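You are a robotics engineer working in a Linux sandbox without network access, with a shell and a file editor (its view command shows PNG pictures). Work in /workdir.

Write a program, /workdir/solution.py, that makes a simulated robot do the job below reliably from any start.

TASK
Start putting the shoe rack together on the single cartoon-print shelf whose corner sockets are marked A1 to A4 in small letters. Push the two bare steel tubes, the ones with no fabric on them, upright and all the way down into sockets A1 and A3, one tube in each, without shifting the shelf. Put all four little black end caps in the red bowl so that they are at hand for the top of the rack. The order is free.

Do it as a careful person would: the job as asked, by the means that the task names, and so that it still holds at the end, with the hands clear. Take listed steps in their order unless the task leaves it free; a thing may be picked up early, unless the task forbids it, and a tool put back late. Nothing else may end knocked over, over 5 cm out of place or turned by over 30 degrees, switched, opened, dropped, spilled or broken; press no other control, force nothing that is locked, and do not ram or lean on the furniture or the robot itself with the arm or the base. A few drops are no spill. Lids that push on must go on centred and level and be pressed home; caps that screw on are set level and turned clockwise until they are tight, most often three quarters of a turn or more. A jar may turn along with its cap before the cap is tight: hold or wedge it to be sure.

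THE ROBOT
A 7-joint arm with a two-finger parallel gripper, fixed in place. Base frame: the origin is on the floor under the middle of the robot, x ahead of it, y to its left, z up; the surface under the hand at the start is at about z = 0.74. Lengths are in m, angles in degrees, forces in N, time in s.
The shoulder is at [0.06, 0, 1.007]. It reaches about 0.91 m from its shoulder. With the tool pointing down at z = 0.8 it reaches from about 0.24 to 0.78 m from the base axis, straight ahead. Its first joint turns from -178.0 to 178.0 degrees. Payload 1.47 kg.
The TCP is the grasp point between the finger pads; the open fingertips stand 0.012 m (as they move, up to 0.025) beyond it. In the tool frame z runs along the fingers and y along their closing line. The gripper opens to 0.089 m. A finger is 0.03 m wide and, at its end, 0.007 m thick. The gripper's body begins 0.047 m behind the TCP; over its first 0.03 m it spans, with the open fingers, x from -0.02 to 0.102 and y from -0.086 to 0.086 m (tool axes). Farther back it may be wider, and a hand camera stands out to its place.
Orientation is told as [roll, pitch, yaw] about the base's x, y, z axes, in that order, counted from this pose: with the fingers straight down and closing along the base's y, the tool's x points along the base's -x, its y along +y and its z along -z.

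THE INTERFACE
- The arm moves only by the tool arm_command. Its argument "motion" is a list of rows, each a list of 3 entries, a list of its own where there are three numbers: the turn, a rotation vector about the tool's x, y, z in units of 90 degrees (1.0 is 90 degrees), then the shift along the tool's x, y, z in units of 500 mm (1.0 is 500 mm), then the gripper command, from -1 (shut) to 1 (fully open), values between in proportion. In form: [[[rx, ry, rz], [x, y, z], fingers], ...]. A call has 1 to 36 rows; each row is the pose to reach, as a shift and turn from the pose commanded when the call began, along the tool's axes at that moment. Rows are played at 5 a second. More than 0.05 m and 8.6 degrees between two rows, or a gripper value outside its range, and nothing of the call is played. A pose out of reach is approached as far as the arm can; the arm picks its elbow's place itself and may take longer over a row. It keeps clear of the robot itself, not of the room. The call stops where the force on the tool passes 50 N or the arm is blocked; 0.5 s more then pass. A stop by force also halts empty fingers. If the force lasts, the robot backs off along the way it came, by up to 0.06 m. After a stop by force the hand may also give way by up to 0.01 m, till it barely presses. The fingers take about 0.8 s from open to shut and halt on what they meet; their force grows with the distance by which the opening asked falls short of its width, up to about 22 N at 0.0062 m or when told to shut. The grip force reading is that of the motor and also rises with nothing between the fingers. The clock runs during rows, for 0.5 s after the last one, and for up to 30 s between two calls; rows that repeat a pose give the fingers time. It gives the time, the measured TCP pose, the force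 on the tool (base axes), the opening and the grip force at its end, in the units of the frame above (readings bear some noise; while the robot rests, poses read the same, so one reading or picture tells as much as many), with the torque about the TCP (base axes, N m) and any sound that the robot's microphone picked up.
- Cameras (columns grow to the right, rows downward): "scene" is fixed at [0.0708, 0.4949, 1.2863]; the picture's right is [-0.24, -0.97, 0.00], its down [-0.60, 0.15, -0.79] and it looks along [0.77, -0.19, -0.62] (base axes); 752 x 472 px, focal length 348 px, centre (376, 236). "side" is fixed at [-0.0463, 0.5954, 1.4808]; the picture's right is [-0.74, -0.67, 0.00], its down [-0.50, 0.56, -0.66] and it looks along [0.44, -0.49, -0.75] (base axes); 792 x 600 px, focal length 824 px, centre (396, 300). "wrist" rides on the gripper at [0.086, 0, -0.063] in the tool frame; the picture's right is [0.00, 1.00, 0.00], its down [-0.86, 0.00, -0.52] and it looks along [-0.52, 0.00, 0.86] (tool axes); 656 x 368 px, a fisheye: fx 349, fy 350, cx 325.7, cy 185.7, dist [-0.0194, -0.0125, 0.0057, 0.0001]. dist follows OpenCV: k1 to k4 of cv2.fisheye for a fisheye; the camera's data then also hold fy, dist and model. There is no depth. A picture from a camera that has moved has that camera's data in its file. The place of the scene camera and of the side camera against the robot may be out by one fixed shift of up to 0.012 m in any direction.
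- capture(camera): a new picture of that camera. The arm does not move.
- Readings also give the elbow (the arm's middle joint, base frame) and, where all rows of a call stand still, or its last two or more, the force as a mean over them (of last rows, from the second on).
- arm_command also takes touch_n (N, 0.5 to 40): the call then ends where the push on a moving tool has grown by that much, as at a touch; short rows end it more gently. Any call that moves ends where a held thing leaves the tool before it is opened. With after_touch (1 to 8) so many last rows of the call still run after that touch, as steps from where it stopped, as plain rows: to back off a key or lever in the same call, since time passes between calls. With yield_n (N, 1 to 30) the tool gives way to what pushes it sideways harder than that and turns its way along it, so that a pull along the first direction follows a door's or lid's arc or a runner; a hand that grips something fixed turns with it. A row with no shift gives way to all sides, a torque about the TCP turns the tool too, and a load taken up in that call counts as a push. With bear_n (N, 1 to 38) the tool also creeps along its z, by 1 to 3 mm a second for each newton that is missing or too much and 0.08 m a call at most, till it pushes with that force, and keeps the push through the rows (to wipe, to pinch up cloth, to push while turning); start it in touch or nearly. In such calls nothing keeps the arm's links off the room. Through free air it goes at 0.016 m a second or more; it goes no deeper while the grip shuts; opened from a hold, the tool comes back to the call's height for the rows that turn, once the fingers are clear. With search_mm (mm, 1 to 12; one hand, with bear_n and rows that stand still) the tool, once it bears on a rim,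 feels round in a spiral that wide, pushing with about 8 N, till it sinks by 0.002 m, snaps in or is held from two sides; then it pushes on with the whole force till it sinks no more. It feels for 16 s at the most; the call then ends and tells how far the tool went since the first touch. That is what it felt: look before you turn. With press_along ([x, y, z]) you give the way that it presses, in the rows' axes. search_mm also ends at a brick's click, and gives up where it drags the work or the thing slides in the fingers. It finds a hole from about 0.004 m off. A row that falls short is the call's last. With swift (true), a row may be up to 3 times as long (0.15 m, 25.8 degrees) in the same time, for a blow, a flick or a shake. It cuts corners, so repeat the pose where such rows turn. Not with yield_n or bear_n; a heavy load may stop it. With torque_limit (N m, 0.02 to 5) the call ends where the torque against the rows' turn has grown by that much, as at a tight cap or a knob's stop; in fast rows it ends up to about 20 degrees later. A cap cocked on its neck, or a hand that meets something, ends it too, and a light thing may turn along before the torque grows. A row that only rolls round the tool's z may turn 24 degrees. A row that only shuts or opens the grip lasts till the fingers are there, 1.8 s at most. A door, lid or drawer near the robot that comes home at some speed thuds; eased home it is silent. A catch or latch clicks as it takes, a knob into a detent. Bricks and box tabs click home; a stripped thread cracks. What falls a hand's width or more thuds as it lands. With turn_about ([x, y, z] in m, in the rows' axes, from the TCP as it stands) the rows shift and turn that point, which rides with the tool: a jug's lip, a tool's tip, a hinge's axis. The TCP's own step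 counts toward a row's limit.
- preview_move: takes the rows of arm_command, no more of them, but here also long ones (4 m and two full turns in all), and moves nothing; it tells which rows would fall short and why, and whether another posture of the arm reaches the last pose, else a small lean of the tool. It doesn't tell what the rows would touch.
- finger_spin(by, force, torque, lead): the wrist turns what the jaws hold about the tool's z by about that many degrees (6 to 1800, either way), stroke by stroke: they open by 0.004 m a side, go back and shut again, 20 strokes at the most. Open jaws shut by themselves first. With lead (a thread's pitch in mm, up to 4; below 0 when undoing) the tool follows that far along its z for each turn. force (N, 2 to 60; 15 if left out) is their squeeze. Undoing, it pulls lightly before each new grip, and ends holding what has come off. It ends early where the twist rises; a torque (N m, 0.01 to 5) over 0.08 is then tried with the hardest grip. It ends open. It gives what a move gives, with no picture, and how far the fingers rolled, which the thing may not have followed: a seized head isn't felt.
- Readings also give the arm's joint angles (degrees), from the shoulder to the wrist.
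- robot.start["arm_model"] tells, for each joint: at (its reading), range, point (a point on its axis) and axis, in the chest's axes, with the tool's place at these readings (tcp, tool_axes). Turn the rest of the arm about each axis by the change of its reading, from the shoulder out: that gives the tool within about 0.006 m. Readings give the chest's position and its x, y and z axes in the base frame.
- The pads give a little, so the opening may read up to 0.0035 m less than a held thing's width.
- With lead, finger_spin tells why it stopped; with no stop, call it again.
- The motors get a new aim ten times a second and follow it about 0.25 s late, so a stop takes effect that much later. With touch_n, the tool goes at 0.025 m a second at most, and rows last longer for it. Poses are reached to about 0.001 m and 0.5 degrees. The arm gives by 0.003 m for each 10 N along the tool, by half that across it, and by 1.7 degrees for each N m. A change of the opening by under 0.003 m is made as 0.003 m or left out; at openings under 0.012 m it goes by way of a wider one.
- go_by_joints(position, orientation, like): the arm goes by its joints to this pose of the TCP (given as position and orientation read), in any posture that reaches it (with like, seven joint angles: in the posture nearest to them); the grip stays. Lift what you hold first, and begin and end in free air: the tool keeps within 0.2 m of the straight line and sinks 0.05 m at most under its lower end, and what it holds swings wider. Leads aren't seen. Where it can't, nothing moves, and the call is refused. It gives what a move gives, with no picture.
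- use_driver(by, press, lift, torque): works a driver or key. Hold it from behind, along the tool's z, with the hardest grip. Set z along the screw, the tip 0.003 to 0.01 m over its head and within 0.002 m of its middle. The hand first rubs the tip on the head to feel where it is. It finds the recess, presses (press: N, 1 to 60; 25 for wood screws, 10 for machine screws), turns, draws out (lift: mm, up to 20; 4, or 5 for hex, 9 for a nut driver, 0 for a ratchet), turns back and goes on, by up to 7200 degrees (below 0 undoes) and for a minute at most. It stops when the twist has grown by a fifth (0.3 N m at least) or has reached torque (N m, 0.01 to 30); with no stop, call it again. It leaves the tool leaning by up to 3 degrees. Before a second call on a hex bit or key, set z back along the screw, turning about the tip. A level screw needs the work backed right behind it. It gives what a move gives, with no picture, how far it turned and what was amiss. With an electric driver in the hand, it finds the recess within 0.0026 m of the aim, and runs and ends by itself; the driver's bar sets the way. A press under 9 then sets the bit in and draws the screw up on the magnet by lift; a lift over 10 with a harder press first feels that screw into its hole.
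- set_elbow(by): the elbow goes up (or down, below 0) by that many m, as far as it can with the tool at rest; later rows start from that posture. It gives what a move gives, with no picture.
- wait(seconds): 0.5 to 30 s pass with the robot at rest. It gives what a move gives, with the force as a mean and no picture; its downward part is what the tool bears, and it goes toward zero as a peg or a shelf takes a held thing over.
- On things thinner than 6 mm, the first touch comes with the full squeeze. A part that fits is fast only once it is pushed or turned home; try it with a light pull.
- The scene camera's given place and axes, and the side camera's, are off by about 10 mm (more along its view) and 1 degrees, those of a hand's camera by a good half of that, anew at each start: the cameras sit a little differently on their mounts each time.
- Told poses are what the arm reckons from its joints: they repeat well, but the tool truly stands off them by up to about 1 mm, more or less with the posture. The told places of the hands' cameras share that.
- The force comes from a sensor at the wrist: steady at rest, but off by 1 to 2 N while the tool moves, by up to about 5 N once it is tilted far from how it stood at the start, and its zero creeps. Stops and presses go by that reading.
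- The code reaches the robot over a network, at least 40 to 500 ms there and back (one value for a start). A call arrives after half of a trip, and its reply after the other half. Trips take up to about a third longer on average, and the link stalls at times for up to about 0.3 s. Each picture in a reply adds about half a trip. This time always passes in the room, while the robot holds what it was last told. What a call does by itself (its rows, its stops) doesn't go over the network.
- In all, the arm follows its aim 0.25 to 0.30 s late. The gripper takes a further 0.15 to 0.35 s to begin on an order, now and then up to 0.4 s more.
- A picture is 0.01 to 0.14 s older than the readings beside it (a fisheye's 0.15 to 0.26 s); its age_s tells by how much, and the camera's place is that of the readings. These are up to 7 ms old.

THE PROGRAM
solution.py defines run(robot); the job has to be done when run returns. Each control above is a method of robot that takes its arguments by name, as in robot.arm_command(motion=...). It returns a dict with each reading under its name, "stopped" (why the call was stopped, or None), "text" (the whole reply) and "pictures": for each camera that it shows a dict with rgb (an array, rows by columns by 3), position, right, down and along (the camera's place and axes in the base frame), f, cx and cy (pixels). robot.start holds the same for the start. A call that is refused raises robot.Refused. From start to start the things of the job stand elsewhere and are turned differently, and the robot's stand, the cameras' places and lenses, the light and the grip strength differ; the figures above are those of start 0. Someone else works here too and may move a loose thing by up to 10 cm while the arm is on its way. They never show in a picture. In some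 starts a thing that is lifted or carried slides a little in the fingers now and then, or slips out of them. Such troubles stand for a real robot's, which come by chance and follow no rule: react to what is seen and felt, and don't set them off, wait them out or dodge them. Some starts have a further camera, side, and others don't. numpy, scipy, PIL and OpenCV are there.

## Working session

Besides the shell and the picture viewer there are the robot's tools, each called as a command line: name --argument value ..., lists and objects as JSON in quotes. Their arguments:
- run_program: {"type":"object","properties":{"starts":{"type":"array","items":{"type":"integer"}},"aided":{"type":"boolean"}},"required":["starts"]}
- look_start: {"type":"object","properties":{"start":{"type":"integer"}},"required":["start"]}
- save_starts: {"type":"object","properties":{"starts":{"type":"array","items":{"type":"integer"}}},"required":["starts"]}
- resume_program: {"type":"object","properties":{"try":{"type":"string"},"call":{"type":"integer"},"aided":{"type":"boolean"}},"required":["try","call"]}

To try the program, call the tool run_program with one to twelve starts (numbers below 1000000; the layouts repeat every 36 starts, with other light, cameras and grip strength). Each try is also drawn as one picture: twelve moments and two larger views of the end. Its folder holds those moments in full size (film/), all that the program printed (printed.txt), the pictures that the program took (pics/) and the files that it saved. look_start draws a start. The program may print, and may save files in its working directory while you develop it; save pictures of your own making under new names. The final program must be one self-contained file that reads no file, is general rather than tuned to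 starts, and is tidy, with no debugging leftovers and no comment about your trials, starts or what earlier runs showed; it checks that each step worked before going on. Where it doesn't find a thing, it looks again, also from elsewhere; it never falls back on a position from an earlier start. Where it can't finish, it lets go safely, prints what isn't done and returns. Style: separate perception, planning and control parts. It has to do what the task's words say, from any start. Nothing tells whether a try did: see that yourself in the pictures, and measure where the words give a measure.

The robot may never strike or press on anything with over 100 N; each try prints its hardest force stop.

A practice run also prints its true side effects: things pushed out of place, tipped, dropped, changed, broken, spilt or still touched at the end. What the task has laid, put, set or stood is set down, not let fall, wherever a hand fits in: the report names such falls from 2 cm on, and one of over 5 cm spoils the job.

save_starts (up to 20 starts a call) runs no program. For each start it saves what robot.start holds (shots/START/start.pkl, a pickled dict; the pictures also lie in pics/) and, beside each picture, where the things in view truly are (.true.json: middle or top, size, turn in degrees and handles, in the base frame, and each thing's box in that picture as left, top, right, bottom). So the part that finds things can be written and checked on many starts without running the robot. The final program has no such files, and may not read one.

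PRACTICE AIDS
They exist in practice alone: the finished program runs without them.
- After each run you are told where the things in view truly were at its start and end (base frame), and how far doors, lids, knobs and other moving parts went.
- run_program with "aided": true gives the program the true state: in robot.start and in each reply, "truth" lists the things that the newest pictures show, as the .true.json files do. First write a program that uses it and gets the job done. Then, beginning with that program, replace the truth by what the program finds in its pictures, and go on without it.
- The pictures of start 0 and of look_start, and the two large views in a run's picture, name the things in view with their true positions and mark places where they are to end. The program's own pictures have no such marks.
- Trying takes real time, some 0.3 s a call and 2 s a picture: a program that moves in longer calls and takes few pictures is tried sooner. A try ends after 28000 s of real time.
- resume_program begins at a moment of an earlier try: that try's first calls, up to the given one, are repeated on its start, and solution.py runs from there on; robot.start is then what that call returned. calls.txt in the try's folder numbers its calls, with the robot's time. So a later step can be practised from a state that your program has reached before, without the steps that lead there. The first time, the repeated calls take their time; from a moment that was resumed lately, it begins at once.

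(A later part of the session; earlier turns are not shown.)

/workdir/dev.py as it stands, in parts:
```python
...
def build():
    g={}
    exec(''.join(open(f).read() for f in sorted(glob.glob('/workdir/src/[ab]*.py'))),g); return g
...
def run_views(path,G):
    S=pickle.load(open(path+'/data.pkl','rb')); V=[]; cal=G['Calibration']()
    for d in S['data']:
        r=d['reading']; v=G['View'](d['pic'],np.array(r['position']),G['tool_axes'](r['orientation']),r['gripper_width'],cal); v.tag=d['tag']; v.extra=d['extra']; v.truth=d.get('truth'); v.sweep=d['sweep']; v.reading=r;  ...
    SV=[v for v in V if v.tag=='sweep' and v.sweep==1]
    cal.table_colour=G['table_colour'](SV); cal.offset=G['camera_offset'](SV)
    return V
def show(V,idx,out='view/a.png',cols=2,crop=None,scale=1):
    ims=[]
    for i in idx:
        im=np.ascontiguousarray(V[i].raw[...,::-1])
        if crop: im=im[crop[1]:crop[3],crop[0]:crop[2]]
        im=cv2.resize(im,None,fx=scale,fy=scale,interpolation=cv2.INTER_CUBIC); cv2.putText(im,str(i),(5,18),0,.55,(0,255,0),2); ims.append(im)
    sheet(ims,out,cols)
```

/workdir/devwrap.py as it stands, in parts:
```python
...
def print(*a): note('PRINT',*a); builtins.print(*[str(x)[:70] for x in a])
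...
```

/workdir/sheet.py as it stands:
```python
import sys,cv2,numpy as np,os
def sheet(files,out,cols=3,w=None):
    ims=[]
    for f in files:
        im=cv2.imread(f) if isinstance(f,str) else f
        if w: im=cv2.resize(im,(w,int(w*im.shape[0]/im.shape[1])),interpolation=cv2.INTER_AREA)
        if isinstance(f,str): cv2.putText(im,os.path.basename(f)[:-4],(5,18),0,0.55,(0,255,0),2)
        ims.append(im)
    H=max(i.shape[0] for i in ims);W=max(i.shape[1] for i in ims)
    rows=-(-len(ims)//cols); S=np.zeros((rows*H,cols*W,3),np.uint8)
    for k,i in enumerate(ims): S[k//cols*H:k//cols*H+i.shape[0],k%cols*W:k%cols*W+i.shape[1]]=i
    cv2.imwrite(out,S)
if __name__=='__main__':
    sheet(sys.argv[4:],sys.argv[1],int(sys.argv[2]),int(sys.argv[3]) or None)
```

```bash
cd /workdir; cat src/e_job.py; cat devwrap.py dev.py
```

```text
# ------------------------------------------------------------------------------------------------
# The job
# ------------------------------------------------------------------------------------------------

class Job:
    """Looks, plans and moves step by step, and checks each step before the next."""

    MAX_TROUBLES = 14

    def __init__(self, robot):
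        self.arm = Arm(robot)
        self.kin = Kinematics(robot.start)
        self.world = World()
        self.planner = Planner(self.kin, self.world)
        self.calibration = Calibration()
        self.facing = self.kin.azimuth(self.arm.p)
        self.surveys = 0
        self.caps_placed = 0
        self.sockets_known = False
        self.letdowns = []  # places where a thing was sought in vain
        self.source = None  # where the held thing was taken: (pose, balls that cover it)

    # Looking and getting about

    def look(self):
        picture = self.arm.picture()
        return View(picture, self.arm.p, self.arm.R, self.arm.width, self.calibration)

    def check(self, stopped):
        if stopped:
            raise Trouble(f"the move was stopped: {stopped}")
        if self.source and self.arm.width < 0.005:
            raise Trouble("the fingers are empty")

    def travel(self, goal):
        balls = hand_balls(self.arm.width, self.source[1] if self.source else None)
        hops = next(self.planner.routes(self.arm.angles, goal, balls), None)
        if hops is None:
            raise Trouble("there is no clear way")
        places, axes, _, _ = self.kin.forward(hops)
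        places[-1], axes[-1] = goal.p, goal.R
        for hop in zip(places, axes, hops):
            self.check(self.arm.hop(*hop))
        distance, angle = self.arm.miss(goal)
        if distance > 0.008 or angle > 3:
            raise Trouble("the hand fell short of its goal")

    def open_to(self, opening):
        if abs(self.arm.opening - opening) > 0.002:
            self.arm.grip(opening)

    def look_down_at(self, place, height, yaw=None):
        poses = self.planner.looks(place, height, self.arm.angles, yaw)
        if not poses:
            raise Trouble("the place can't be seen from above")
        self.travel(poses[0])
        return self.look()

    def sweep(self):
        """Views from high up, fanning out each way till the table ends; each sweep differs a little."""
        self.open_to(FULL_OPENING)
        shift, radius, height = ((0, 0.52, 0.45), (12, 0.45, 0.4), (-6, 0.58, 0.4))[self.surveys % 3]
        self.surveys += 1
        views = []
        for steps in (range(0, -5, -1), range(1, 5)):
            for step in steps:
                azimuth = self.facing + shift + 24 * step
                eye = self.kin.place(azimuth, radius, self.world.table + height)
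                self.travel(Pose.placing(CAMERA, eye, azimuth - 90, LOOK_PITCH))
                views.append(self.look())
                if self.surveys == 1 and not step:
                    self.calibration.table_colour = table_colour(views)
                if abs(azimuth) > 100 or views[-1].bareness().mean() < 0.2:
                    break
        self.calibration.table_colour = table_colour(views)
        self.calibration.offset = camera_offset(views)
        return views

    def survey(self):
        """Finds the shelf, the bowl, and the caps and tubes that are still to be fetched."""
        world, views = self.world, self.sweep()
        ground = np.array([view.eye for view in views])
        low, high = ground.min(0)[:2] - 0.38, ground.max(0)[:2] + 0.38

        def chart(height, step):
            return Chart(views, at_height((low + high) / 2, world.table + height), (high - low) / 2, step)

        bowls = find_bowl(chart(BOWL_HEIGHT, 0.003))
        world.bowl = bowls[0][1] if bowls else None
        if not self.sockets_known:
            self.find_sockets(find_shelves(chart(POST_HEIGHT - 0.006, 0.005)))
        if world.bowl is not None:
            self.inspect_bowl()
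        flat = chart(TUBE_RADIUS, 0.002)
        world.caps = self.likeliest(find_caps(flat), CAP_COUNT - self.caps_placed, sure=0.9)
        world.tubes = self.likeliest(find_tubes(flat), len(WANTED_SOCKETS) - len(self.filled()), sure=np.inf)

    def likeliest(self, found, count, sure):
        """So many of the (score, thing) finds, and all sure ones, on the free table within reach."""
        kept = []
        for score, thing in found:
            score *= 0.6 ** sum(gap(thing.p, place) < 0.03 for place in self.letdowns)
            in_bowl = self.world.bowl is not None and gap(thing.p, self.world.bowl) < BOWL_RADIUS - 0.01
            on_kit = any(block.distance(thing.p) < 0.008 for block in kit_blocks(self.world))
            if 0.22 < gap(thing.p, self.kin.shoulder) < 0.8 and not in_bowl and not on_kit and score > 0.1:
                kept.append((score, thing))
        kept.sort(key=lambda find: -find[0])
        return [thing for rank, (score, thing) in enumerate(kept) if rank < count or score > sure]

    def find_sockets(self, shelves):
        """Looks closely at the corners of the likely shelves and reads the sockets' marks."""
        world = self.world
        for _, middle, yaw in shelves[:3]:
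            inward = yaw + 90 * np.sign(heading(yaw + 90) @ (middle - self.kin.shoulder))
            world.shelf, world.sockets = (middle, inward), {}
            for side, turn in ((-1, 0), (1, 0), (1, 180), (-1, 180)):
                corner = middle + (side * SHELF_LENGTH * heading(inward + 90) - SHELF_WIDTH * heading(inward + turn)) / 2
                mark, socket = self.read_corner(Socket(at_height(corner, world.table + POST_HEIGHT), inward + turn))
                if mark in WANTED_SOCKETS:
                    world.sockets[mark] = socket
                if len(world.sockets) == len(WANTED_SOCKETS):
                    return self.fit_shelf()
                if not mark and not world.sockets:
                    break
        world.shelf, world.sockets = None, {}
        raise Trouble("the sockets were not found")

    def read_corner(self, socket):
        """The mark and true place of the socket at about a given place; it looks from several sides."""
        for height, turn in ((0.16, -60), (0.15, 60), (0.2, 180)):
            if not self.planner.looks(socket.p, height, None):
                continue
            view = self.look_down_at(socket.p, height, socket.inward + turn)
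            score, place = locate_socket(view, socket.p, 0.035)
            if score > 0.55:
                socket = replace(socket, p=place)
                mark = read_mark(view, socket)
                if mark:
                    return mark, socket
        return "", socket

    def fit_shelf(self):
        self.sockets_known = True
        a, b = self.world.sockets.values()
        if abs(gap(a.p, b.p) - SHELF_LENGTH) < 0.015:
            across = bearing(b.p - a.p) + 90
            a.inward = b.inward = across + 180 * (abs(wrap(across - a.inward)) > 90)
            self.world.shelf = ((a.p + b.p + SHELF_WIDTH * heading(a.inward)) / 2, a.inward)

    def inspect_bowl(self):
        """Finds the bowl anew from close above and counts the caps in it."""
        for _ in range(3):
            view = self.look_down_at(self.world.bowl, 0.2)
            bowl = locate_bowl(view, self.world.bowl)
            if bowl is None:
                break
            moved, self.world.bowl = gap(bowl, self.world.bowl), bowl
            if moved < 0.025:
                self.caps_placed = len(caps_in_bowl(view, bowl))
                return
        raise Trouble("the bowl is not where it was")

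    def filled(self):
        return [mark for mark, socket in self.world.sockets.items() if socket.filled]

    # Taking hold and letting go

    def take(self, grasp, above_table, widths, balls):
        """Feels for the table from just above a grasp, shuts the fingers and lifts."""
        met = self.arm.touch(at_height((0, 0), grasp.p[2] - above_table - 0.006 - self.arm.aim_p[2]), 1.5)
        error = self.arm.p[2] + above_table - grasp.p[2]
        if not met or error > 0.005:
            raise Trouble("the fingers did not come down on the table")
        self.arm.move(grasp.raised(error), 0.004)
        self.arm.grip(0)
        if not widths[0] < self.arm.width < widths[1]:
            raise Trouble(f"the fingers shut to {self.arm.width:.4f} m")
        self.source = (grasp.raised(error), balls)
        self.check(self.arm.move(grasp.raised(0.065), 0.01))

    def release(self):
        self.source = None
        self.arm.grip(max(self.arm.width, 2 * STEM_RADIUS) + 0.009)

    def let_go(self):
        """Puts a held thing back where it was taken, and lifts the hand clear."""
        if self.source and self.arm.width > 0.005:
            try:
                self.arm.shift(0.03 * UP, 0.01)
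                self.travel(self.source[0].raised(0.065))
            except Trouble as trouble:
                print(f"Setting it down here, as {trouble}.")
            self.arm.touch(at_height((0, 0), self.world.table - self.arm.p[2]), 2.0, 0.003)
        self.release()
        self.arm.shift(np.clip(self.world.table + 0.11 - self.arm.p[2], 0.0, 0.09) * UP, 0.01)

    # Caps

    def pick_cap(self, cap):
        for _ in range(3):
            grasp, opening = self.planner.cap_grasp(cap, self.arm.angles)
            self.open_to(opening)
            self.travel(grasp.raised(0.06))
            seen = locate_cap(self.look(), cap)
            if seen is None:
                raise Trouble("no cap shows at its place")
            shift, cap.p = seen.p - cap.p, seen.p
            if np.linalg.norm(shift) < 0.008:
                break
        grasp = grasp.shifted(shift)
        self.check(self.arm.move(grasp.raised(0.025), 0.01))
        seen = locate_cap(self.look(), cap)
        if seen is None or gap(seen.p, cap.p) > 0.006:
            raise Trouble("the cap has moved")
        grasp = grasp.shifted(seen.p - cap.p)
        self.check(self.arm.move(grasp.raised(0.016), 0.01))
        self.world.caps.remove(cap)
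        self.take(grasp, FLANGE_HEIGHT + 0.0015, (0.007, 0.022), CAP_BALL)

    def place_cap(self):
        """Brings the held cap in just over the bowl's rim and sets it down on a free spot."""
        world, arm = self.world, self.arm
        hang = FINGER_REACH + FLANGE_HEIGHT + 0.0015  # the cap's foot below the TCP
        yaw = self.planner.bowl_yaw(arm.angles)
        approach = unit(at_height(arm.p - world.bowl, 0)) * (BOWL_RADIUS + 0.02)
        self.travel(Pose(world.bowl + approach + (hang + 0.016) * UP, yaw))
        self.check(arm.shift(-0.01 * UP))
        for _ in range(3):
            self.check(arm.move(Pose(world.bowl + (hang + 0.005) * UP, yaw)))
            view = self.look()
            bowl = locate_bowl(view, world.bowl)
            if bowl is None:
                raise Trouble("the bowl is not where it was")
            moved, world.bowl = gap(bowl, world.bowl), bowl
            if moved > 0.012:
                yaw = self.planner.bowl_yaw(arm.angles)
                continue
            floor = world.table + BOWL_FLOOR + hang
            for spot in self.planner.bowl_spots(caps_in_bowl(view, bowl), yaw, arm.width)[:4]:
                self.check(arm.move(Pose(at_height(spot, floor + 0.024), yaw), 0.008))
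                met = arm.touch(-0.032 * UP, 1.5)
                self.check(None)
                if met and arm.p[2] < floor + 0.009:
                    break
            bowl = locate_bowl(self.look(), world.bowl)
            if met and arm.p[2] < floor + 0.016 and bowl is not None and gap(bowl, arm.p) < BOWL_FLOOR_RADIUS:
                self.release()
                self.check(arm.shift(0.065 * UP, 0.01))
                self.caps_placed += 1
                return
            self.check(arm.shift(at_height((0, 0), world.bowl[2] + hang + 0.005 - arm.aim_p[2]), 0.01))
        raise Trouble("the cap could not be set down in the bowl")

    # Tubes

    def pick_tube(self, tube):
        """Takes a tube with the hand leaning; gives the end that is to go down, in the tool frame."""
        for _ in range(3):
            grasps = self.planner.tube_grasps(tube)
            if not grasps:
                raise Trouble("there is no room for the fingers at the tube")
            _, grasp, opening = grasps[0]
            self.open_to(opening)
            self.travel(grasp.raised(0.07))
            seen = locate_tube(self.look(), tube, grasp.yaw)
            if seen is None:
                raise Trouble("no tube shows at its place")
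            turn, shift = wrap(seen.yaw - grasp.yaw), seen.p - tube.p
            grasp = Pose(seen.p + Rotation.from_euler("z", turn, degrees=True).apply(grasp.p - tube.p),
                         seen.yaw, grasp.pitch)
            tube.p, tube.yaw = seen.p, seen.yaw
            if np.linalg.norm(shift) < 0.01 and abs(turn) < 4:
                break
        self.check(self.arm.move(grasp.raised(0.02), 0.01))
        seen = locate_tube(self.look(), tube, grasp.yaw)
        if seen is None or gap(seen.p, tube.p) > 0.012:
            raise Trouble("the tube has moved")
        self.check(self.arm.move(grasp.raised(0.012), 0.01))
        self.world.tubes.remove(tube)
        tip = grasp.R.T @ (tube.p - heading(grasp.yaw) * TUBE_LENGTH / 2 - grasp.p)
        self.take(grasp, 0.0007, (0.007, 0.013), tube_balls(tip))
        return tip

    def gauge_tip(self, tip, socket, yaw):
        """Finds the held tube's end in the tool frame: its direction by sight, its height by touch."""
        *sightings, over_bar = self.planner.gauge_poses(socket, tip, yaw)
        views = []
        for pose in sightings:
            self.check(self.arm.move(pose, 0.015))
            views.append(self.look())
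        origin, ray, score = sight_tip(views, tip)
        if score < 0.35:
            raise Trouble("the tube's end does not show")
        sighted = origin + ray * np.linalg.norm(tip - origin)
        self.check(self.arm.move(over_bar.shifted(over_bar.R @ (tip - sighted)), 0.015))
        met = self.arm.touch(-0.028 * UP, 1.0, 0.001)
        self.check(None)
        if not met:
            raise Trouble("the tube did not meet the side bar")
        tip = point_at_level(origin, ray, self.look(), socket.p[2])
        self.check(self.arm.shift(0.012 * UP, 0.006))
        return tip

    def sight_socket(self, socket, reach):
        score, place = locate_socket(self.look(), socket.p, reach)
        if score < 0.45:
            self.sockets_known = False
            raise Trouble("the socket is not where it was")
        socket.p = place

    def stand_tube(self, tip, socket):
        """Lines the held tube up over the socket, lowers it in and pushes it down."""
        arm = self.arm
        yaw = self.planner.stand_yaw(socket, tip, arm.angles)

        def over(height):
            return Pose.placing(tip, socket.p + height * UP, yaw, upright_pitch(tip))

        def depth():
            return socket.p[2] - (arm.p + arm.R @ tip)[2]

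        self.travel(over(0.025))
        self.sight_socket(socket, 0.025)
        for nudge in (0.0, 0.0, 0.002, -0.002, 0.004, -0.004):
            tip = self.gauge_tip(tip, socket, yaw)
            self.check(arm.move(over(0.011), 0.01))
            self.sight_socket(socket, 0.008)
            aim = socket.p + nudge * heading(yaw)
            self.check(arm.shift(aim + 0.003 * UP - arm.p - arm.R @ tip, 0.004))
            arm.settle(tip, aim)
            on_rim = arm.touch(-0.008 * UP, 2.0, 0.001) and depth() < 0.0035
            note("probe", on_rim, depth())
            self.check(None)
            if not on_rim:
                arm.touch(-(BORE_DEPTH - depth()) * UP, 12.0)
                note("push", depth(), arm.force[2])
                firm = arm.touch(-0.012 * UP, max(12.0 - arm.force[2], 2.0)) or arm.force[2] > 4.0
                note("push", depth(), arm.force[2])
                if firm and depth() > 0.01:
                    break
            self.check(arm.shift((depth() + 0.02) * UP, 0.005))
        else:
            raise Trouble("the tube did not go into the socket")
        axis = arm.p + arm.R @ TUBE_GRIP
        self.source, socket.filled = None, True
        arm.grip(0.032)
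        self.check(arm.shift(-0.07 * arm.R[:, 2], 0.01))
        self.press_home(socket, axis, yaw)

    def press_home(self, socket, axis, yaw):
        """Presses on a standing tube's top with shut fingers, and measures that it is all the way down."""
        arm = self.arm
        top = at_height(axis, socket.p[2] - BORE_DEPTH + TUBE_LENGTH)
        home = self.planner.press_pose(top, yaw, arm.angles)
        self.check(arm.shift(0.06 * UP))
        arm.grip(0)
        self.travel(home.raised(0.035))
        self.check(arm.move(home.raised(0.012), 0.01))
        for force in (18.0, 28.0):
            met = arm.touch(-0.02 * UP, 2.0)
            note("top before", arm.p[2] - home.p[2], home.pitch)
            if not met:
                socket.filled = False
                raise Trouble("no tube stands in the socket")
            arm.touch(-0.025 * UP, force, 0.001)
            proud = arm.p[2] - home.p[2]
            note("top after", proud)
            arm.shift(0.008 * UP, 0.004)
            if proud < 0.001:
                break
        self.check(arm.shift(0.03 * UP, 0.01))

    # The whole

    def step(self):
        """Does the next thing that is to be done; tells whether all is done."""
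        world = self.world
        free = [socket for socket in world.sockets.values() if not socket.filled]
        if world.caps and world.bowl is not None:
            cap = min(world.caps, key=lambda c: gap(c.p, world.bowl))
            self.seek(self.pick_cap, cap)
            self.place_cap()
        elif world.tubes and free:
            tube, *others = world.tubes
            socket = max(free, key=lambda s: min([gap(s.p, other.p) for other in others], default=0))
            tip = self.seek(self.pick_tube, tube)
            self.stand_tube(tip, socket)
        else:
            if world.bowl is not None:
                self.inspect_bowl()
            if self.undone():
                raise Trouble("the last look shows that " + " and ".join(self.undone()))
            return True
        return False

    def seek(self, pick, thing):
        try:
            return pick(thing)
        except Trouble:
            if not self.source:
                self.letdowns.append(thing.p)
            raise

    def undone(self):
        left = [f"socket {mark} has no tube" for mark in WANTED_SOCKETS if mark not in self.filled()]
        if self.caps_placed < CAP_COUNT:
            left.append(f"only {self.caps_placed} of {CAP_COUNT} caps are in the bowl")
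        return left

    def work(self):
        for _ in range(self.MAX_TROUBLES):
            try:
                self.survey()
                while not self.step():
                    pass
                print("Done: the tubes stand in A1 and A3 and the caps are in the bowl.")
                return
            except Trouble as trouble:
                print(f"Looking again, as {trouble}.")
                self.let_go()
        print("Not done: " + " and ".join(self.undone()) + ".")


def run(robot):
    Job(robot).work()


# ---- development wrapper ----
import pickle,builtins,traceback,time as _time
np.set_printoptions(precision=1,suppress=True,linewidth=220)
LOG=open('log.txt','w'); DATA=[]; JOB=None
def _f(a):
    if isinstance(a,np.ndarray): return str(a*1e3 if np.abs(a).max()<1.5 else a)
    if isinstance(a,(float,np.floating)): return f'{a:.4f}'
    return str(a)
def note(*a): builtins.print(f"[{JOB.arm.reading['time_s']:.0f} v{len(DATA)-1}]",*map(_f,a),file=LOG,flush=True)
def print(*a): note('PRINT',*a); builtins.print(*[str(x)[:70] for x in a])
def _picture(self):
    self.weigh(); r=self.robot.capture(camera='wrist')
    import inspect; tag=inspect.stack()[2].function
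    if tag=='look_down_at': tag=inspect.stack()[3].function
    DATA.append(dict(tag=tag,pic=r['pictures']['wrist'],truth=r.get('truth'),reading={k:v for k,v in self.reading.items() if k not in('pictures','truth','text','arm_model')},extra={},sweep=JOB.surveys))
    return r['pictures']['wrist']
Arm.picture=_picture
def _spy(name,show):
    f=globals()[name]
    def g(*a,**k):
        r=f(*a,**k)
        if DATA: DATA[-1]['extra'].setdefault(name,[]).append([[x for x in a if isinstance(x,(np.ndarray,float,int))],r if isinstance(r,(np.ndarray,tuple,str)) else None])
        note(name,*show(r,*a)); return r
    globals()[name]=g
def _tt(name,p):
    T=[t for t in DATA[-1]['truth'] or [] if name in t['name']]
    if not T or p is None: return ''
    t=min(T,key=lambda t:gap(t.get('centre',t.get('top')),p)); return np.array(p)[:2]-t.get('centre',t.get('top'))[:2]
_spy('locate_cap',lambda r,v,c:(None,) if r is None else (r.p-c.p,'err',_tt('end cap',r.p)))
_spy('locate_tube',lambda r,v,t,y:(None,) if r is None else (r.p-t.p,wrap(r.yaw-y),'err',_tt('short steel',r.p)))
_spy('locate_bowl',lambda r,v,n:(None,) if r is None else (r-n,'err',_tt('bowl',r)))
_spy('caps_in_bowl',lambda r,v,b:(len(r),np.array([(p-b)[:2] for p in r]).ravel() if r else ''))
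_spy('locate_socket',lambda r,v,n,*a:(r[0],r[1]-n,'err',_tt('socket',r[1])))
_spy('read_mark',lambda r,*a:(r,))
_spy('camera_offset',lambda r,*a:(r,))
_spy('sight_tip',lambda r,V,t,*a:(r[2],V[-1].project(V[-1].from_tool(r[0]+.15*r[1])),V[-1].project(V[-1].from_tool(t))))
def _truetip(v):
    T=[t for t in DATA[-1]['truth'] or [] if 'short' in t['name']]
    if not T: return ''
    t=min(T,key=lambda t:gap(t['centre'],v.hand_p)); c=v.to_tool(np.array(t['centre'])); return f"true c {c*1e3} tilt {t['tilt']} foot {t['foot_top_z'][0]}"
_spy('point_at_level',lambda r,o,d,v,z:(r,upright_pitch(r),'c',r-.0825*unit(r-TUBE_GRIP),_truetip(v)))
_touch=Arm.touch
def _t(self,by,force,step=.002):
    z=self.p[2]; r=_touch(self,by,force,step); note('touch',round(force,1),r,'from',z,'to',self.p[2],'F',self.force.tolist(),'w',self.width); return r
Arm.touch=_t
_lk=Job.likeliest
def _l(self,found,count,sure):
    r=_lk(self,found,count,sure); allk=_lk(self,found,99,sure); sc={id(t):s for s,t in found}
    note('likeliest',count,[(round(sc[id(t)],2),(t.p[:2]*1e3).round().astype(int).tolist()) for t in allk[:count+2]]); return r
Job.likeliest=_l
def run(robot):
    global JOB
    JOB=Job(robot); t0=_time.process_time()
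    try: JOB.work()
    except Exception: note(traceback.format_exc()); builtins.print('CRASH')
    note('cpu',_time.process_time()-t0)
    pickle.dump(dict(data=DATA,start={k:v for k,v in robot.start.items() if k!='pictures'}),open('data.pkl','wb'))
import pickle,glob,numpy as np,cv2,os
from sheet import sheet
np.set_printoptions(precision=1,suppress=True,linewidth=200)
def load(pat='runs/01[1-9]_start*/data.pkl'):
    return {int(f.split('start')[1].split('/')[0]):pickle.load(open(f,'rb')) for f in sorted(glob.glob(pat))}
def bgr(d): return np.ascontiguousarray(d['pic']['rgb'][...,::-1])
def build():
    g={}
    exec(''.join(open(f).read() for f in sorted(glob.glob('/workdir/src/[ab]*.py'))),g); return g
def views(S,G):
    V=[]; cal=G['Calibration']()
    for d in S['data']:
        r=d['reading']; v=G['View'](d['pic'],np.array(r['position']),G['tool_axes'](r['orientation']),r['gripper_width'],cal); v.tag=d['tag']; v.extra=d['extra']; v.truth=d.get('truth'); V.append(v)
    SV=[v for v in V if v.tag=='survey']
    cal.table_colour=G['table_colour'](SV); cal.offset=G['camera_offset'](SV)
    return V
def truth(S,name): return [t for t in S['things'] if name in t['name']]
def u8(a): return np.ascontiguousarray(np.clip(a,0,255).astype(np.uint8)[...,::-1]) if a.ndim==3 else cv2.cvtColor(np.clip(a,0,255).astype(np.uint8),cv2.COLOR_GRAY2BGR)
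def run_views(path,G):
    S=pickle.load(open(path+'/data.pkl','rb')); V=[]; cal=G['Calibration']()
    for d in S['data']:
        r=d['reading']; v=G['View'](d['pic'],np.array(r['position']),G['tool_axes'](r['orientation']),r['gripper_width'],cal); v.tag=d['tag']; v.extra=d['extra']; v.truth=d.get('truth'); v.sweep=d['sweep']; v.reading=r; V.append(v)
    SV=[v for v in V if v.tag=='sweep' and v.sweep==1]
    cal.table_colour=G['table_colour'](SV); cal.offset=G['camera_offset'](SV)
    return V
def show(V,idx,out='view/a.png',cols=2,crop=None,scale=1):
    ims=[]
    for i in idx:
        im=np.ascontiguousarray(V[i].raw[...,::-1])
        if crop: im=im[crop[1]:crop[3],crop[0]:crop[2]]
        im=cv2.resize(im,None,fx=scale,fy=scale,interpolation=cv2.INTER_CUBIC); cv2.putText(im,str(i),(5,18),0,.55,(0,255,0),2); ims.append(im)
    sheet(ims,out,cols)
```

```bash
cd /workdir; cat runs/013_start3/log.txt | cut -c1-220; ls runs/013_start3
```

```text
[36 v7] camera_offset [ 2.   2.2 -2.3]
[46 v8] locate_socket 0.9153 [-1.8 -8.4  0. ] err [-0.6 -2.2]
[46 v8] read_mark A1
[50 v9] locate_socket 0.9117 [ 6.3 -6.   0. ] err [ 0.2 -0.1]
[50 v9] read_mark A3
[56 v10] locate_bowl [-1.5 -3.   0. ] err [-0.1 -2. ]
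[56 v10] caps_in_bowl 0 
[56 v10] likeliest 4 [(0.97, [315, 493]), (0.96, [441, 381]), (0.96, [449, 523]), (0.76, [317, 381]), (0.31, [205, -281]), (0.3, [201, 331])]
[56 v10] likeliest 2 [(0.75, [351, 383]), (0.66, [275, 309]), (0.47, [497, -669]), (0.39, [499, -549])]
[74 v11] locate_cap [ 0. -1.  0.] err [-1.6  1. ]
[78 v12] locate_cap [0. 1. 0.] err [-1.6  2. ]
[82 v12] touch 1.5000 True from 0.7862 to 0.7657 F [0.0, -0.1, 0.4] w 0.0340
[89 v12] PRINT Looking again, as the move was stopped: the held thing left the tool; the commanded pose is now the measured one.
[129 v20] camera_offset [ 2.   2.4 -3. ]
[137 v21] locate_bowl [0. 0. 0.] err [ 0.6 -1.3]
[137 v21] caps_in_bowl 0 
[137 v21] likeliest 4 [(0.98, [317, 492]), (0.96, [449, 522]), (0.8, [319, 380]), (0.33, [207, -236]), (0.32, [205, -322]), (0.31, [205, -290])]
[137 v21] likeliest 2 [(0.8, [351, 382]), (0.74, [277, 310]), (0.46, [497, -670]), (0.39, [501, 224])]
[151 v22] locate_cap None
[151 v22] PRINT Looking again, as no cap shows at its place.
[198 v30] camera_offset [ 2.   2.1 -2.3]
[207 v31] locate_bowl [-1.5  0.   0. ] err [ 0.3 -1.7]
[207 v31] caps_in_bowl 0 
[207 v31] likeliest 4 [(0.99, [314, 492]), (0.98, [450, 522]), (0.8, [318, 382]), (0.3, [204, -420]), (0.28, [206, -324]), (0.27, [382, 638])]
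[207 v31] likeliest 2 [(0.73, [352, 382]), (0.66, [276, 310]), (0.39, [288, -754]), (0.38, [500, 402])]
[223 v32] locate_cap [-2. -1.  0.] err [-3.2  1.3]
[225 v33] locate_cap [-1.  0.  0.] err [-4.2  1.3]
[230 v33] touch 1.5000 True from 0.7858 to 0.7657 F [-0.2, 0.1, 0.5] w 0.0337
[242 v34] locate_bowl [-1.5  4.5  0. ] err [-1.2  2.8]
[242 v34] caps_in_bowl 0 
[247 v34] touch 1.5000 True from 0.7972 to 0.7740 F [-0.3, 0.1, 0.9] w 0.0105
[248 v35] locate_bowl [ 1.5 -1.5  0. ] err [0.3 1.3]
[260 v36] locate_cap None
[260 v36] PRINT Looking again, as no cap shows at its place.
[304 v44] camera_offset [ 2.3  2.5 -2.4]
[313 v45] locate_bowl [-1.5 -1.5  0. ] err [ 1.5 -1.5]
[313 v45] caps_in_bowl 1 [18.2 -6.3]
[313 v45] likeliest 3 [(0.97, [450, 523]), (0.95, [316, 493]), (0.34, [816, 57]), (0.31, [206, -281]), (0.27, [204, -381])]
[313 v45] likeliest 2 [(0.77, [348, 383]), (0.69, [276, 309]), (0.46, [498, -669]), (0.38, [300, 631])]
[313 v45] PRINT Looking again, as there is no room for the fingers at the cap.
[361 v53] camera_offset [ 1.6  2.2 -2.8]
[370 v54] locate_bowl [0. 0. 0.] err [ 0.4 -1.6]
[370 v54] caps_in_bowl 1 [18.9 -5.6]
[370 v54] likeliest 3 [(0.98, [316, 491]), (0.96, [448, 521]), (0.33, [204, -323]), (0.32, [204, -291]), (0.28, [204, 185])]
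[370 v54] likeliest 2 [(0.79, [350, 381]), (0.76, [276, 309]), (0.46, [496, -671]), (0.39, [496, -563])]
[382 v55] locate_cap None
[382 v55] PRINT Looking again, as no cap shows at its place.
[428 v63] camera_offset [ 2.2  1.9 -2.2]
[436 v64] locate_bowl [-3. -3.  0.] err [ 0.8 -1.5]
[436 v64] caps_in_bowl 1 [18.2 -5.6]
[436 v64] likeliest 3 [(0.98, [315, 493]), (0.97, [449, 523]), (0.3, [201, 381]), (0.3, [205, -377]), (0.27, [201, 429])]
[436 v64] likeliest 2 [(0.75, [349, 385]), (0.68, [275, 311]), (0.38, [307, -757]), (0.36, [335, 457])]
[452 v65] locate_cap None
[452 v65] PRINT Looking again, as no cap shows at its place.
[498 v73] camera_offset [ 2.1  2.3 -2.6]
[507 v74] locate_bowl [-1.5 -1.5  0. ] err [ 1.  -1.6]
[507 v74] caps_in_bowl 1 [18.2 -6.3]
[507 v74] likeliest 3 [(0.98, [450, 523]), (0.97, [316, 493]), (0.3, [206, -281]), (0.3, [202, 331]), (0.29, [206, 187])]
[507 v74] likeliest 2 [(0.78, [348, 383]), (0.67, [276, 309]), (0.38, [500, -549]), (0.38, [500, -569])]
[518 v75] locate_cap None
[518 v75] PRINT Looking again, as no cap shows at its place.
[560 v83] camera_offset [ 1.6  2.5 -2.4]
[569 v84] locate_bowl [0. 0. 0.] err [ 1.1 -1.7]
[569 v84] caps_in_bowl 1 [18.2 -5.6]
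[569 v84] likeliest 3 [(0.98, [317, 491]), (0.96, [449, 521]), (0.29, [205, 185]), (0.26, [203, 293]), (0.25, [203, 223])]
[569 v84] likeliest 2 [(0.79, [351, 383]), (0.76, [277, 309]), (0.46, [497, -669]), (0.41, [497, -543])]
[583 v85] locate_cap None
[583 v85] PRINT Looking again, as no cap shows at its place.
[628 v93] camera_offset [ 2.6  2.1 -2.8]
[637 v94] locate_bowl [-1.5 -3.   0. ] err [-0.1 -1.9]
[637 v94] caps_in_bowl 1 [19.6 -5.6]
[637 v94] likeliest 3 [(0.99, [313, 494]), (0.98, [449, 524]), (0.32, [205, -378]), (0.28, [379, 638]), (0.27, [201, 430])]
[637 v94] likeliest 2 [(0.75, [351, 384]), (0.69, [275, 310]), (0.37, [499, -614]), (0.37, [499, -538])]
[651 v95] locate_cap None
[651 v95] PRINT Looking again, as no cap shows at its place.
[699 v103] camera_offset [ 2.2  2.3 -2.6]
[708 v104] locate_bowl [-1.5 -1.5  0. ] err [ 1.1 -1.9]
[708 v104] caps_in_bowl 1 [18.9 -6.3]
[708 v104] likeliest 3 [(0.97, [450, 523]), (0.95, [316, 493]), (0.3, [202, 331]), (0.29, [354, 637]), (0.28, [202, 313])]
[708 v104] likeliest 2 [(0.77, [348, 383]), (0.67, [276, 309]), (0.46, [498, -669]), (0.38, [500, -567])]
[722 v105] locate_cap None
[722 v105] PRINT Looking again, as no cap shows at its place.
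[767 v113] camera_offset [ 1.8  2.3 -2.4]
[775 v114] locate_bowl [0. 0. 0.] err [ 0.3 -1.2]
[775 v114] caps_in_bowl 1 [18.9 -5.6]
[775 v114] likeliest 3 [(0.98, [316, 492]), (0.96, [448, 522]), (0.26, [202, 292]), (0.25, [202, 234]), (0.31, [204, -322])]
[775 v114] likeliest 2 [(0.79, [350, 382]), (0.76, [276, 310]), (0.46, [496, -670]), (0.39, [500, 224])]
[788 v115] locate_cap None
[788 v115] PRINT Looking again, as no cap shows at its place.
[833 v123] camera_offset [ 2.1  2.  -2. ]
[842 v124] locate_bowl [-3.  -1.5  0. ] err [ 0.8 -2.6]
[842 v124] caps_in_bowl 1 [18.9 -4.9]
[842 v124] likeliest 3 [(0.98, [315, 493]), (0.98, [449, 523]), (0.31, [381, 637]), (0.27, [201, 429]), (0.32, [205, -419])]
[842 v124] likeliest 2 [(0.74, [351, 383]), (0.67, [275, 309]), (0.38, [291, -753]), (0.37, [499, -595])]
[859 v125] locate_cap [-1.  0.  0.] err [-3.2  1.9]
[862 v126] locate_cap [0. 0. 0.] err [-3.2  1.9]
[866 v126] touch 1.5000 True from 0.7859 to 0.7660 F [-0.7, -0.1, 1.9] w 0.0337
[874 v126] PRINT Looking again, as the move was stopped: the held thing left the tool; the commanded pose is now the measured one.
[912 v134] camera_offset [ 1.6  2.1 -2.1]
[922 v135] locate_bowl [-3. -3.  0.] err [ 0.2 -2.8]
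[922 v135] caps_in_bowl 1 [18.9 -5.6]
[922 v135] likeliest 3 [(0.98, [448, 523]), (0.95, [474, 211]), (0.32, [352, 635]), (0.42, [814, 55]), (0.3, [204, -321])]
[922 v135] likeliest 2 [(0.77, [348, 383]), (0.65, [274, 309]), (0.47, [498, -669]), (0.38, [500, 403])]
[934 v136] locate_cap [0. 0. 0.] err [-0.8  1.2]
[937 v137] locate_cap [-1.  0.  0.] err [-1.8  1.2]
[941 v137] touch 1.5000 True from 0.7853 to 0.7656 F [-0.9, -0.1, 1.7] w 0.0337
[950 v138] locate_bowl [0.  4.5 0. ] err [0.2 1.7]
[950 v138] caps_in_bowl 2 [ 18.9  -4.2   0.  -42. ]
[956 v138] touch 1.5000 True from 0.7976 to 0.7738 F [-0.9, -0.1, 1.7] w 0.0105
[957 v139] locate_bowl [ 0.  -1.5  0. ] err [0.2 0.2]
[969 v140] locate_cap [0. 0. 0.] err [-1.8  1.2]
[973 v141] locate_cap [0. 0. 0.] err [-1.8  1.2]
[977 v141] touch 1.5000 True from 0.7863 to 0.7661 F [-1.0, -0.3, 1.8] w 0.0340
[990 v142] locate_bowl [0. 0. 0.] err [0.2 1.7]
[990 v142] caps_in_bowl 3 [-11.9 -11.2  18.2  -4.2  -1.4 -39.2]
[996 v142] touch 1.5000 True from 0.7971 to 0.7740 F [-0.9, -0.2, 2.0] w 0.0105
[996 v143] locate_bowl [0. 0. 0.] err [0.2 1.7]
[1010 v144] locate_cap None
[1010 v144] PRINT Looking again, as no cap shows at its place.
[1051 v152] camera_offset [ 1.9  2.2 -2.6]
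[1061 v153] locate_bowl [0. 0. 0.] err [ 0.2 -1.1]
[1061 v153] caps_in_bowl 3 [-14.   12.6 -11.9 -14.7  18.9  -5.6]
[1061 v153] likeliest 1 [(0.25, [202, 236]), (0.31, [206, -234]), (0.31, [204, -322])]
[1061 v153] likeliest 2 [(0.81, [350, 382]), (0.76, [276, 308]), (0.47, [496, -670]), (0.39, [500, 224])]
[1073 v154] locate_cap None
[1073 v154] PRINT Looking again, as no cap shows at its place.
[1077 v154] PRINT Not done: socket A1 has no tube and socket A3 has no tube and only 3 of 4 caps are in the bowl.
[1077 v154] cpu 142.2788
calls.txt
data.pkl
film
film.png
log.txt
pics
printed.txt
solution.py
```

```bash
cd /workdir; cat > /tmp/a.py <<'E'
from dev import *
G=build(); V=run_views('runs/013_start3',G)
for i in (10,12,13,14,21,34):
    print(i,V[i].tag,[(t['name'][:10],np.round(t.get('centre',t.get('top')),3).tolist()) for t in V[i].truth if 'cap' in t['name'] or 'bowl' in t['name']])
show(V,[10,12,21,34],cols=2)
E
python3 /tmp/a.py 2>&1 || (cp /tmp/a.py ./_a.py; python3 _a.py); sed -n 30,62p runs/013_start3/calls.txt | cut -c1-200
```

```text
10 inspect_bowl [('end cap', [0.443, 0.379, 0.748]), ('plastic bo', [0.423, -0.015, 0.764]), ('end cap', [0.319, 0.38, 0.748]), ('end cap', [0.45, 0.522, 0.748]), ('end cap', [0.317, 0.491, 0.748])]
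12 pick_cap [('end cap', [0.443, 0.379, 0.748]), ('plastic bo', [0.423, -0.015, 0.764]), ('end cap', [0.319, 0.38, 0.748]), ('end cap', [0.45, 0.522, 0.748]), ('end cap', [0.317, 0.491, 0.748])]
13 sweep [('end cap', [0.512, 0.001, 0.746]), ('plastic bo', [0.47, -0.044, 0.764]), ('end cap', [0.319, 0.38, 0.748]), ('end cap', [0.45, 0.522, 0.748]), ('end cap', [0.317, 0.491, 0.748])]
14 sweep [('end cap', [0.512, 0.001, 0.746]), ('plastic bo', [0.47, -0.044, 0.764]), ('end cap', [0.319, 0.38, 0.748]), ('end cap', [0.45, 0.522, 0.748]), ('end cap', [0.317, 0.491, 0.748])]
21 inspect_bowl [('end cap', [0.512, 0.001, 0.746]), ('plastic bo', [0.47, -0.044, 0.764]), ('end cap', [0.319, 0.38, 0.748]), ('end cap', [0.45, 0.522, 0.748]), ('end cap', [0.317, 0.491, 0.748])]
34 place_cap [('end cap', [0.512, 0.001, 0.746]), ('plastic bo', [0.47, -0.044, 0.764]), ('end cap', [0.472, -0.049, 0.801]), ('end cap', [0.45, 0.522, 0.748]), ('end cap', [0.317, 0.491, 0.748])]
30 33.0 s wait
31 33.0 s capture
32 34.2 s go_by_joints
33 35.3 s go_by_joints
34 36.3 s wait
35 36.4 s capture
36 40.5 s go_by_joints
37 41.8 s go_by_joints
38 43.3 s go_by_joints
39 44.6 s go_by_joints
40 45.7 s wait
41 45.8 s capture
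42 47.5 s go_by_joints
43 49.1 s go_by_joints
44 50.1 s wait
45 50.2 s capture
46 52.6 s go_by_joints
47 53.9 s go_by_joints
48 55.1 s go_by_joints
49 56.2 s wait
50 56.3 s capture
51 68.6 s arm_command
52 70.6 s go_by_joints
53 71.8 s go_by_joints
54 73.1 s go_by_joints
55 74.1 s wait
56 74.2 s capture
57 76.5 s arm_command
58 77.6 s wait
59 77.7 s capture
60 78.6 s arm_command
61 81.6 s arm_command
62 82.7 s arm_command
```

View /workdir/runs/013_start3/film.png

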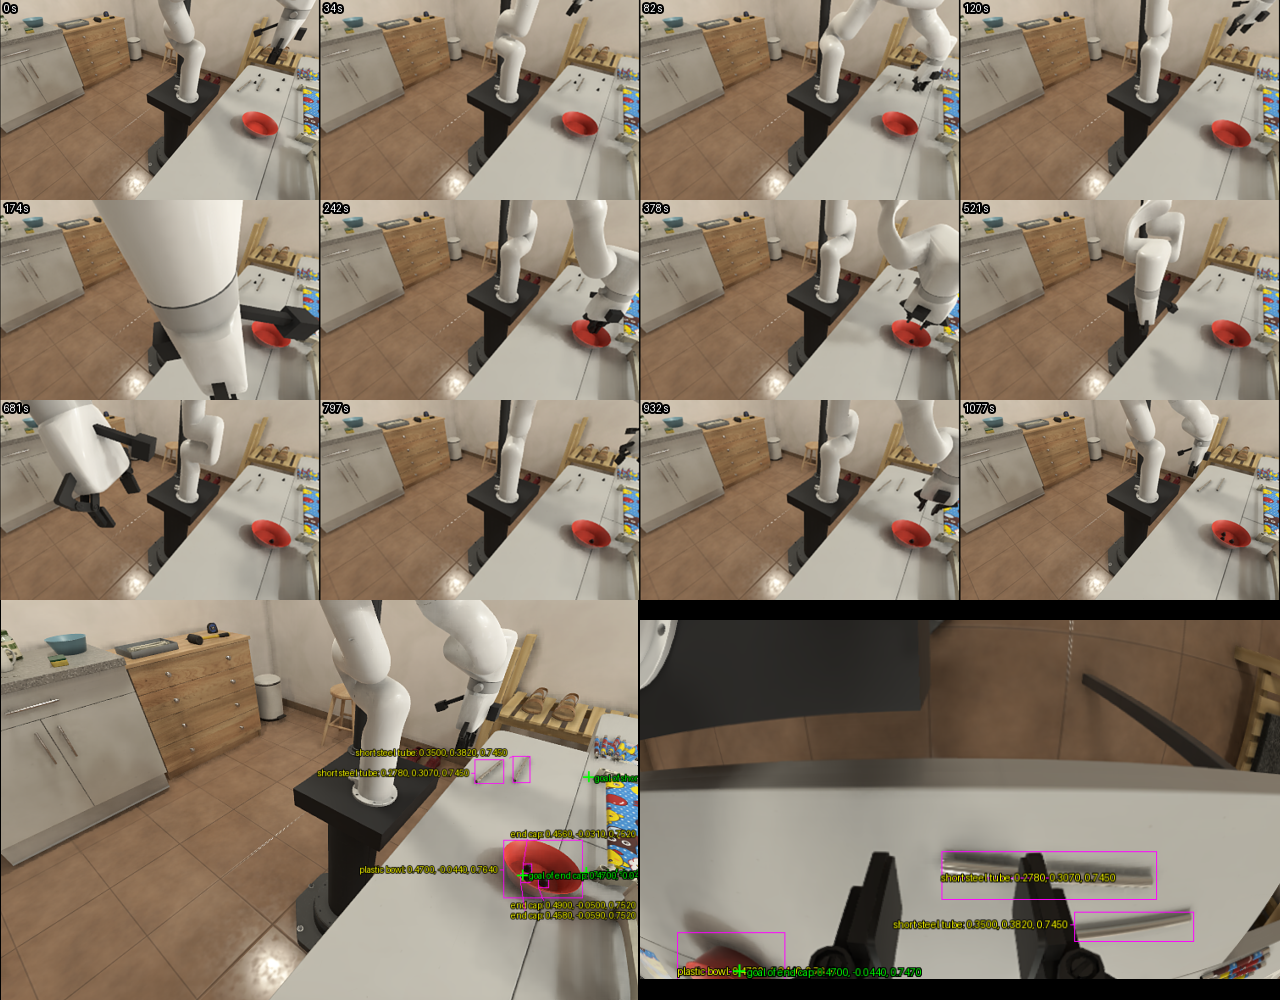

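```bash
cd /workdir; sed -n 62,80p runs/013_start3/calls.txt | cut -c1-200; cat runs/013_start3/printed.txt | head -40 | cut -c1-300; ls runs/013_start3/film runs/013_start3/pics | head -30
```

```text
62 82.7 s arm_command
63 84.3 s arm_command
64 86.3 s arm_command
65 87.6 s go_by_joints
66 89.0 s go_by_joints
67 91.0 s arm_command
68 92.1 s arm_command
69 94.3 s arm_command
70 95.6 s go_by_joints
71 97.0 s go_by_joints
72 98.1 s wait
73 98.1 s capture
74 100.4 s go_by_joints
75 101.4 s wait
76 101.5 s capture
77 104.1 s go_by_joints
78 105.1 s wait
79 105.2 s capture
80 106.9 s go_by_joints
Looking again, as the move was stopped: the held thing left the tool; 
Looking again, as no cap shows at its place.
Looking again, as no cap shows at its place.
Looking again, as there is no room for the fingers at the cap.
Looking again, as no cap shows at its place.
Looking again, as no cap shows at its place.
Looking again, as no cap shows at its place.
Looking again, as no cap shows at its place.
Looking again, as no cap shows at its place.
Looking again, as no cap shows at its place.
Looking again, as no cap shows at its place.
Looking again, as the move was stopped: the held thing left the tool; 
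Looking again, as no cap shows at its place.
Looking again, as no cap shows at its place.
Not done: socket A1 has no tube and socket A3 has no tube and only 3 o
runs/013_start3/film:
00_0s.png
01_34s.png
02_82s.png
03_120s.png
04_174s.png
05_242s.png
06_378s.png
07_521s.png
08_681s.png
09_797s.png
10_932s.png
11_1077s.png

runs/013_start3/pics:
000_scene.json
000_scene.png
000_side.json
000_side.png
000_wrist.json
000_wrist.png
004_wrist.json
004_wrist.png
009_wrist.json
009_wrist.png
014_wrist.json
014_wrist.png
018_wrist.json
018_wrist.png
023_wrist.json
```

View /workdir/view/a.png

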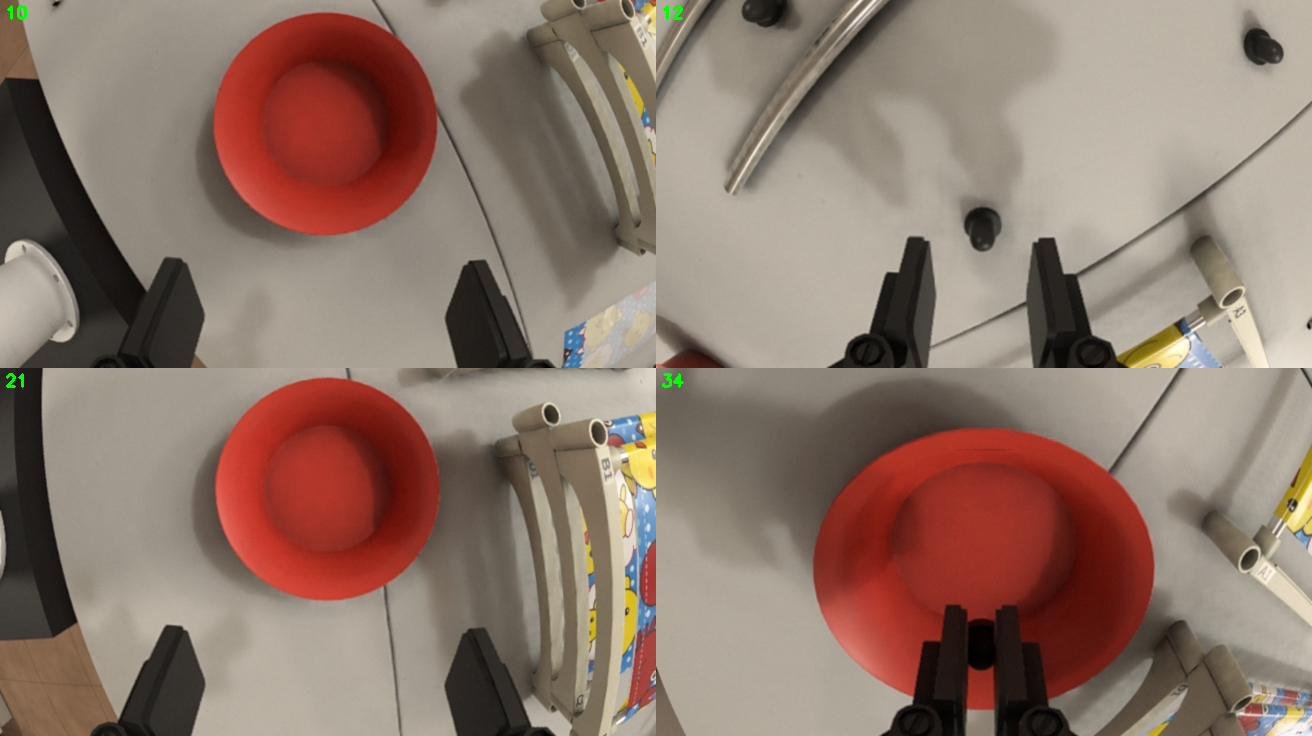

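```bash
cd /workdir; cat > solution.py <<'E'
import numpy as np
def run(robot):
    s=robot.start
    print('pos',s['position'],s['orientation'],s['joint angles'],s['contact_force'],s.get('stopped'))
    print(s['text'][:400].replace('\n',' | '))
    for cam in ('side','wrist'):
        r=robot.capture(camera=cam)
        print(cam,[(t['name'][:9],np.round(t.get('centre',t.get('top')),3).tolist()) for t in r['truth'] if 'cap' in t['name'] or 'bowl' in t['name']])
E
```

```text
(no output)
```

resume_program --try "013_start3" --call 65 --aided true

```text
start 3: the program ran to its end; ended at 88 s after 2 calls; force stops 0; side effects: end cap is still touched; picture: runs/014_start3/film.png
truly, at the start (base frame, m): short steel tube middle [0.35, 0.382, 0.745], turned 90.0 degrees; socket marked A1 top [0.57, 0.034, 0.76], turned 5.0 degrees; short steel tube middle [0.278, 0.307, 0.745], turned 81.0 degrees; socket marked A3 top [0.533, 0.456, 0.76], turned 5.0 degrees; end cap middle [0.443, 0.379, 0.748], turned -128.0 degrees; plastic bowl middle [0.423, -0.015, 0.764], turned 79.0 degrees; end cap middle [0.319, 0.38, 0.748], turned 128.0 degrees; end cap middle [0.45, 0.522, 0.748], turned 46.0 degrees; end cap middle [0.317, 0.491, 0.748], turned -104.0 degrees; A-marked shoe rack shelf middle [0.665, 0.255, 0.759], turned 5.0 degrees
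truly, at the end (base frame, m): short steel tube middle [0.35, 0.382, 0.745], turned 90.0 degrees; socket marked A1 top [0.57, 0.034, 0.76], turned 5.0 degrees; short steel tube middle [0.278, 0.307, 0.745], turned 81.0 degrees; socket marked A3 top [0.533, 0.456, 0.76], turned 5.0 degrees; end cap middle [0.464, 0.21, 0.813], turned -153.0 degrees; plastic bowl middle [0.423, -0.015, 0.764], turned 79.0 degrees; end cap middle [0.319, 0.38, 0.748], turned 128.0 degrees; end cap middle [0.45, 0.522, 0.748], turned 46.0 degrees; end cap middle [0.317, 0.491, 0.748], turned -104.0 degrees; A-marked shoe rack shelf middle [0.665, 0.255, 0.759], turned 5.0 degrees
pos [0.4637, 0.2116, 0.8335] [-0.1, -0.1, -64.9] [27.4, 8.9, 0.3, 130.1, -0.1, 41.1, -87.3] [0.4, -0.3, -0.2] None
time_s: 87.6 | position: [0.4637, 0.2116, 0.8335] | orientation: [-0.1, -0.1, -64.9] | contact_force: [0.4, -0.3, -0.2] | ft_torque: [0.03, 0.05, 0.0] | gripper_width: 0.0105 | grip_force: 25.7 | joint angles: [27.4, 8.9, 0.3, 130.1, -0.1, 41.1, -87.3] | elbow: [0.1461, 0.0448, 1.2878] | chest position: [0.0003, -0.0004, 1.007] | chest axes: [[1.0, -0.0001, 0.0], [0.0001, 1.0, 0.0], [0.0, 0.0, 1.0]]
side [('end cap', [0.465, 0.209, 0.812]), ('plastic b', [0.423, -0.015, 0.764]), ('end cap', [0.319, 0.38, 0.748]), ('end cap', [0.45, 0.522, 0.748]), ('end cap', [0.317, 0.491, 0.748])]
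wrist [('end cap', [0.464, 0.21, 0.813]), ('plastic b', [0.423, -0.015, 0.764]), ('end cap', [0.319, 0.38, 0.748]), ('end cap', [0.45, 0.522, 0.748]), ('end cap', [0.317, 0.491, 0.748])]
```

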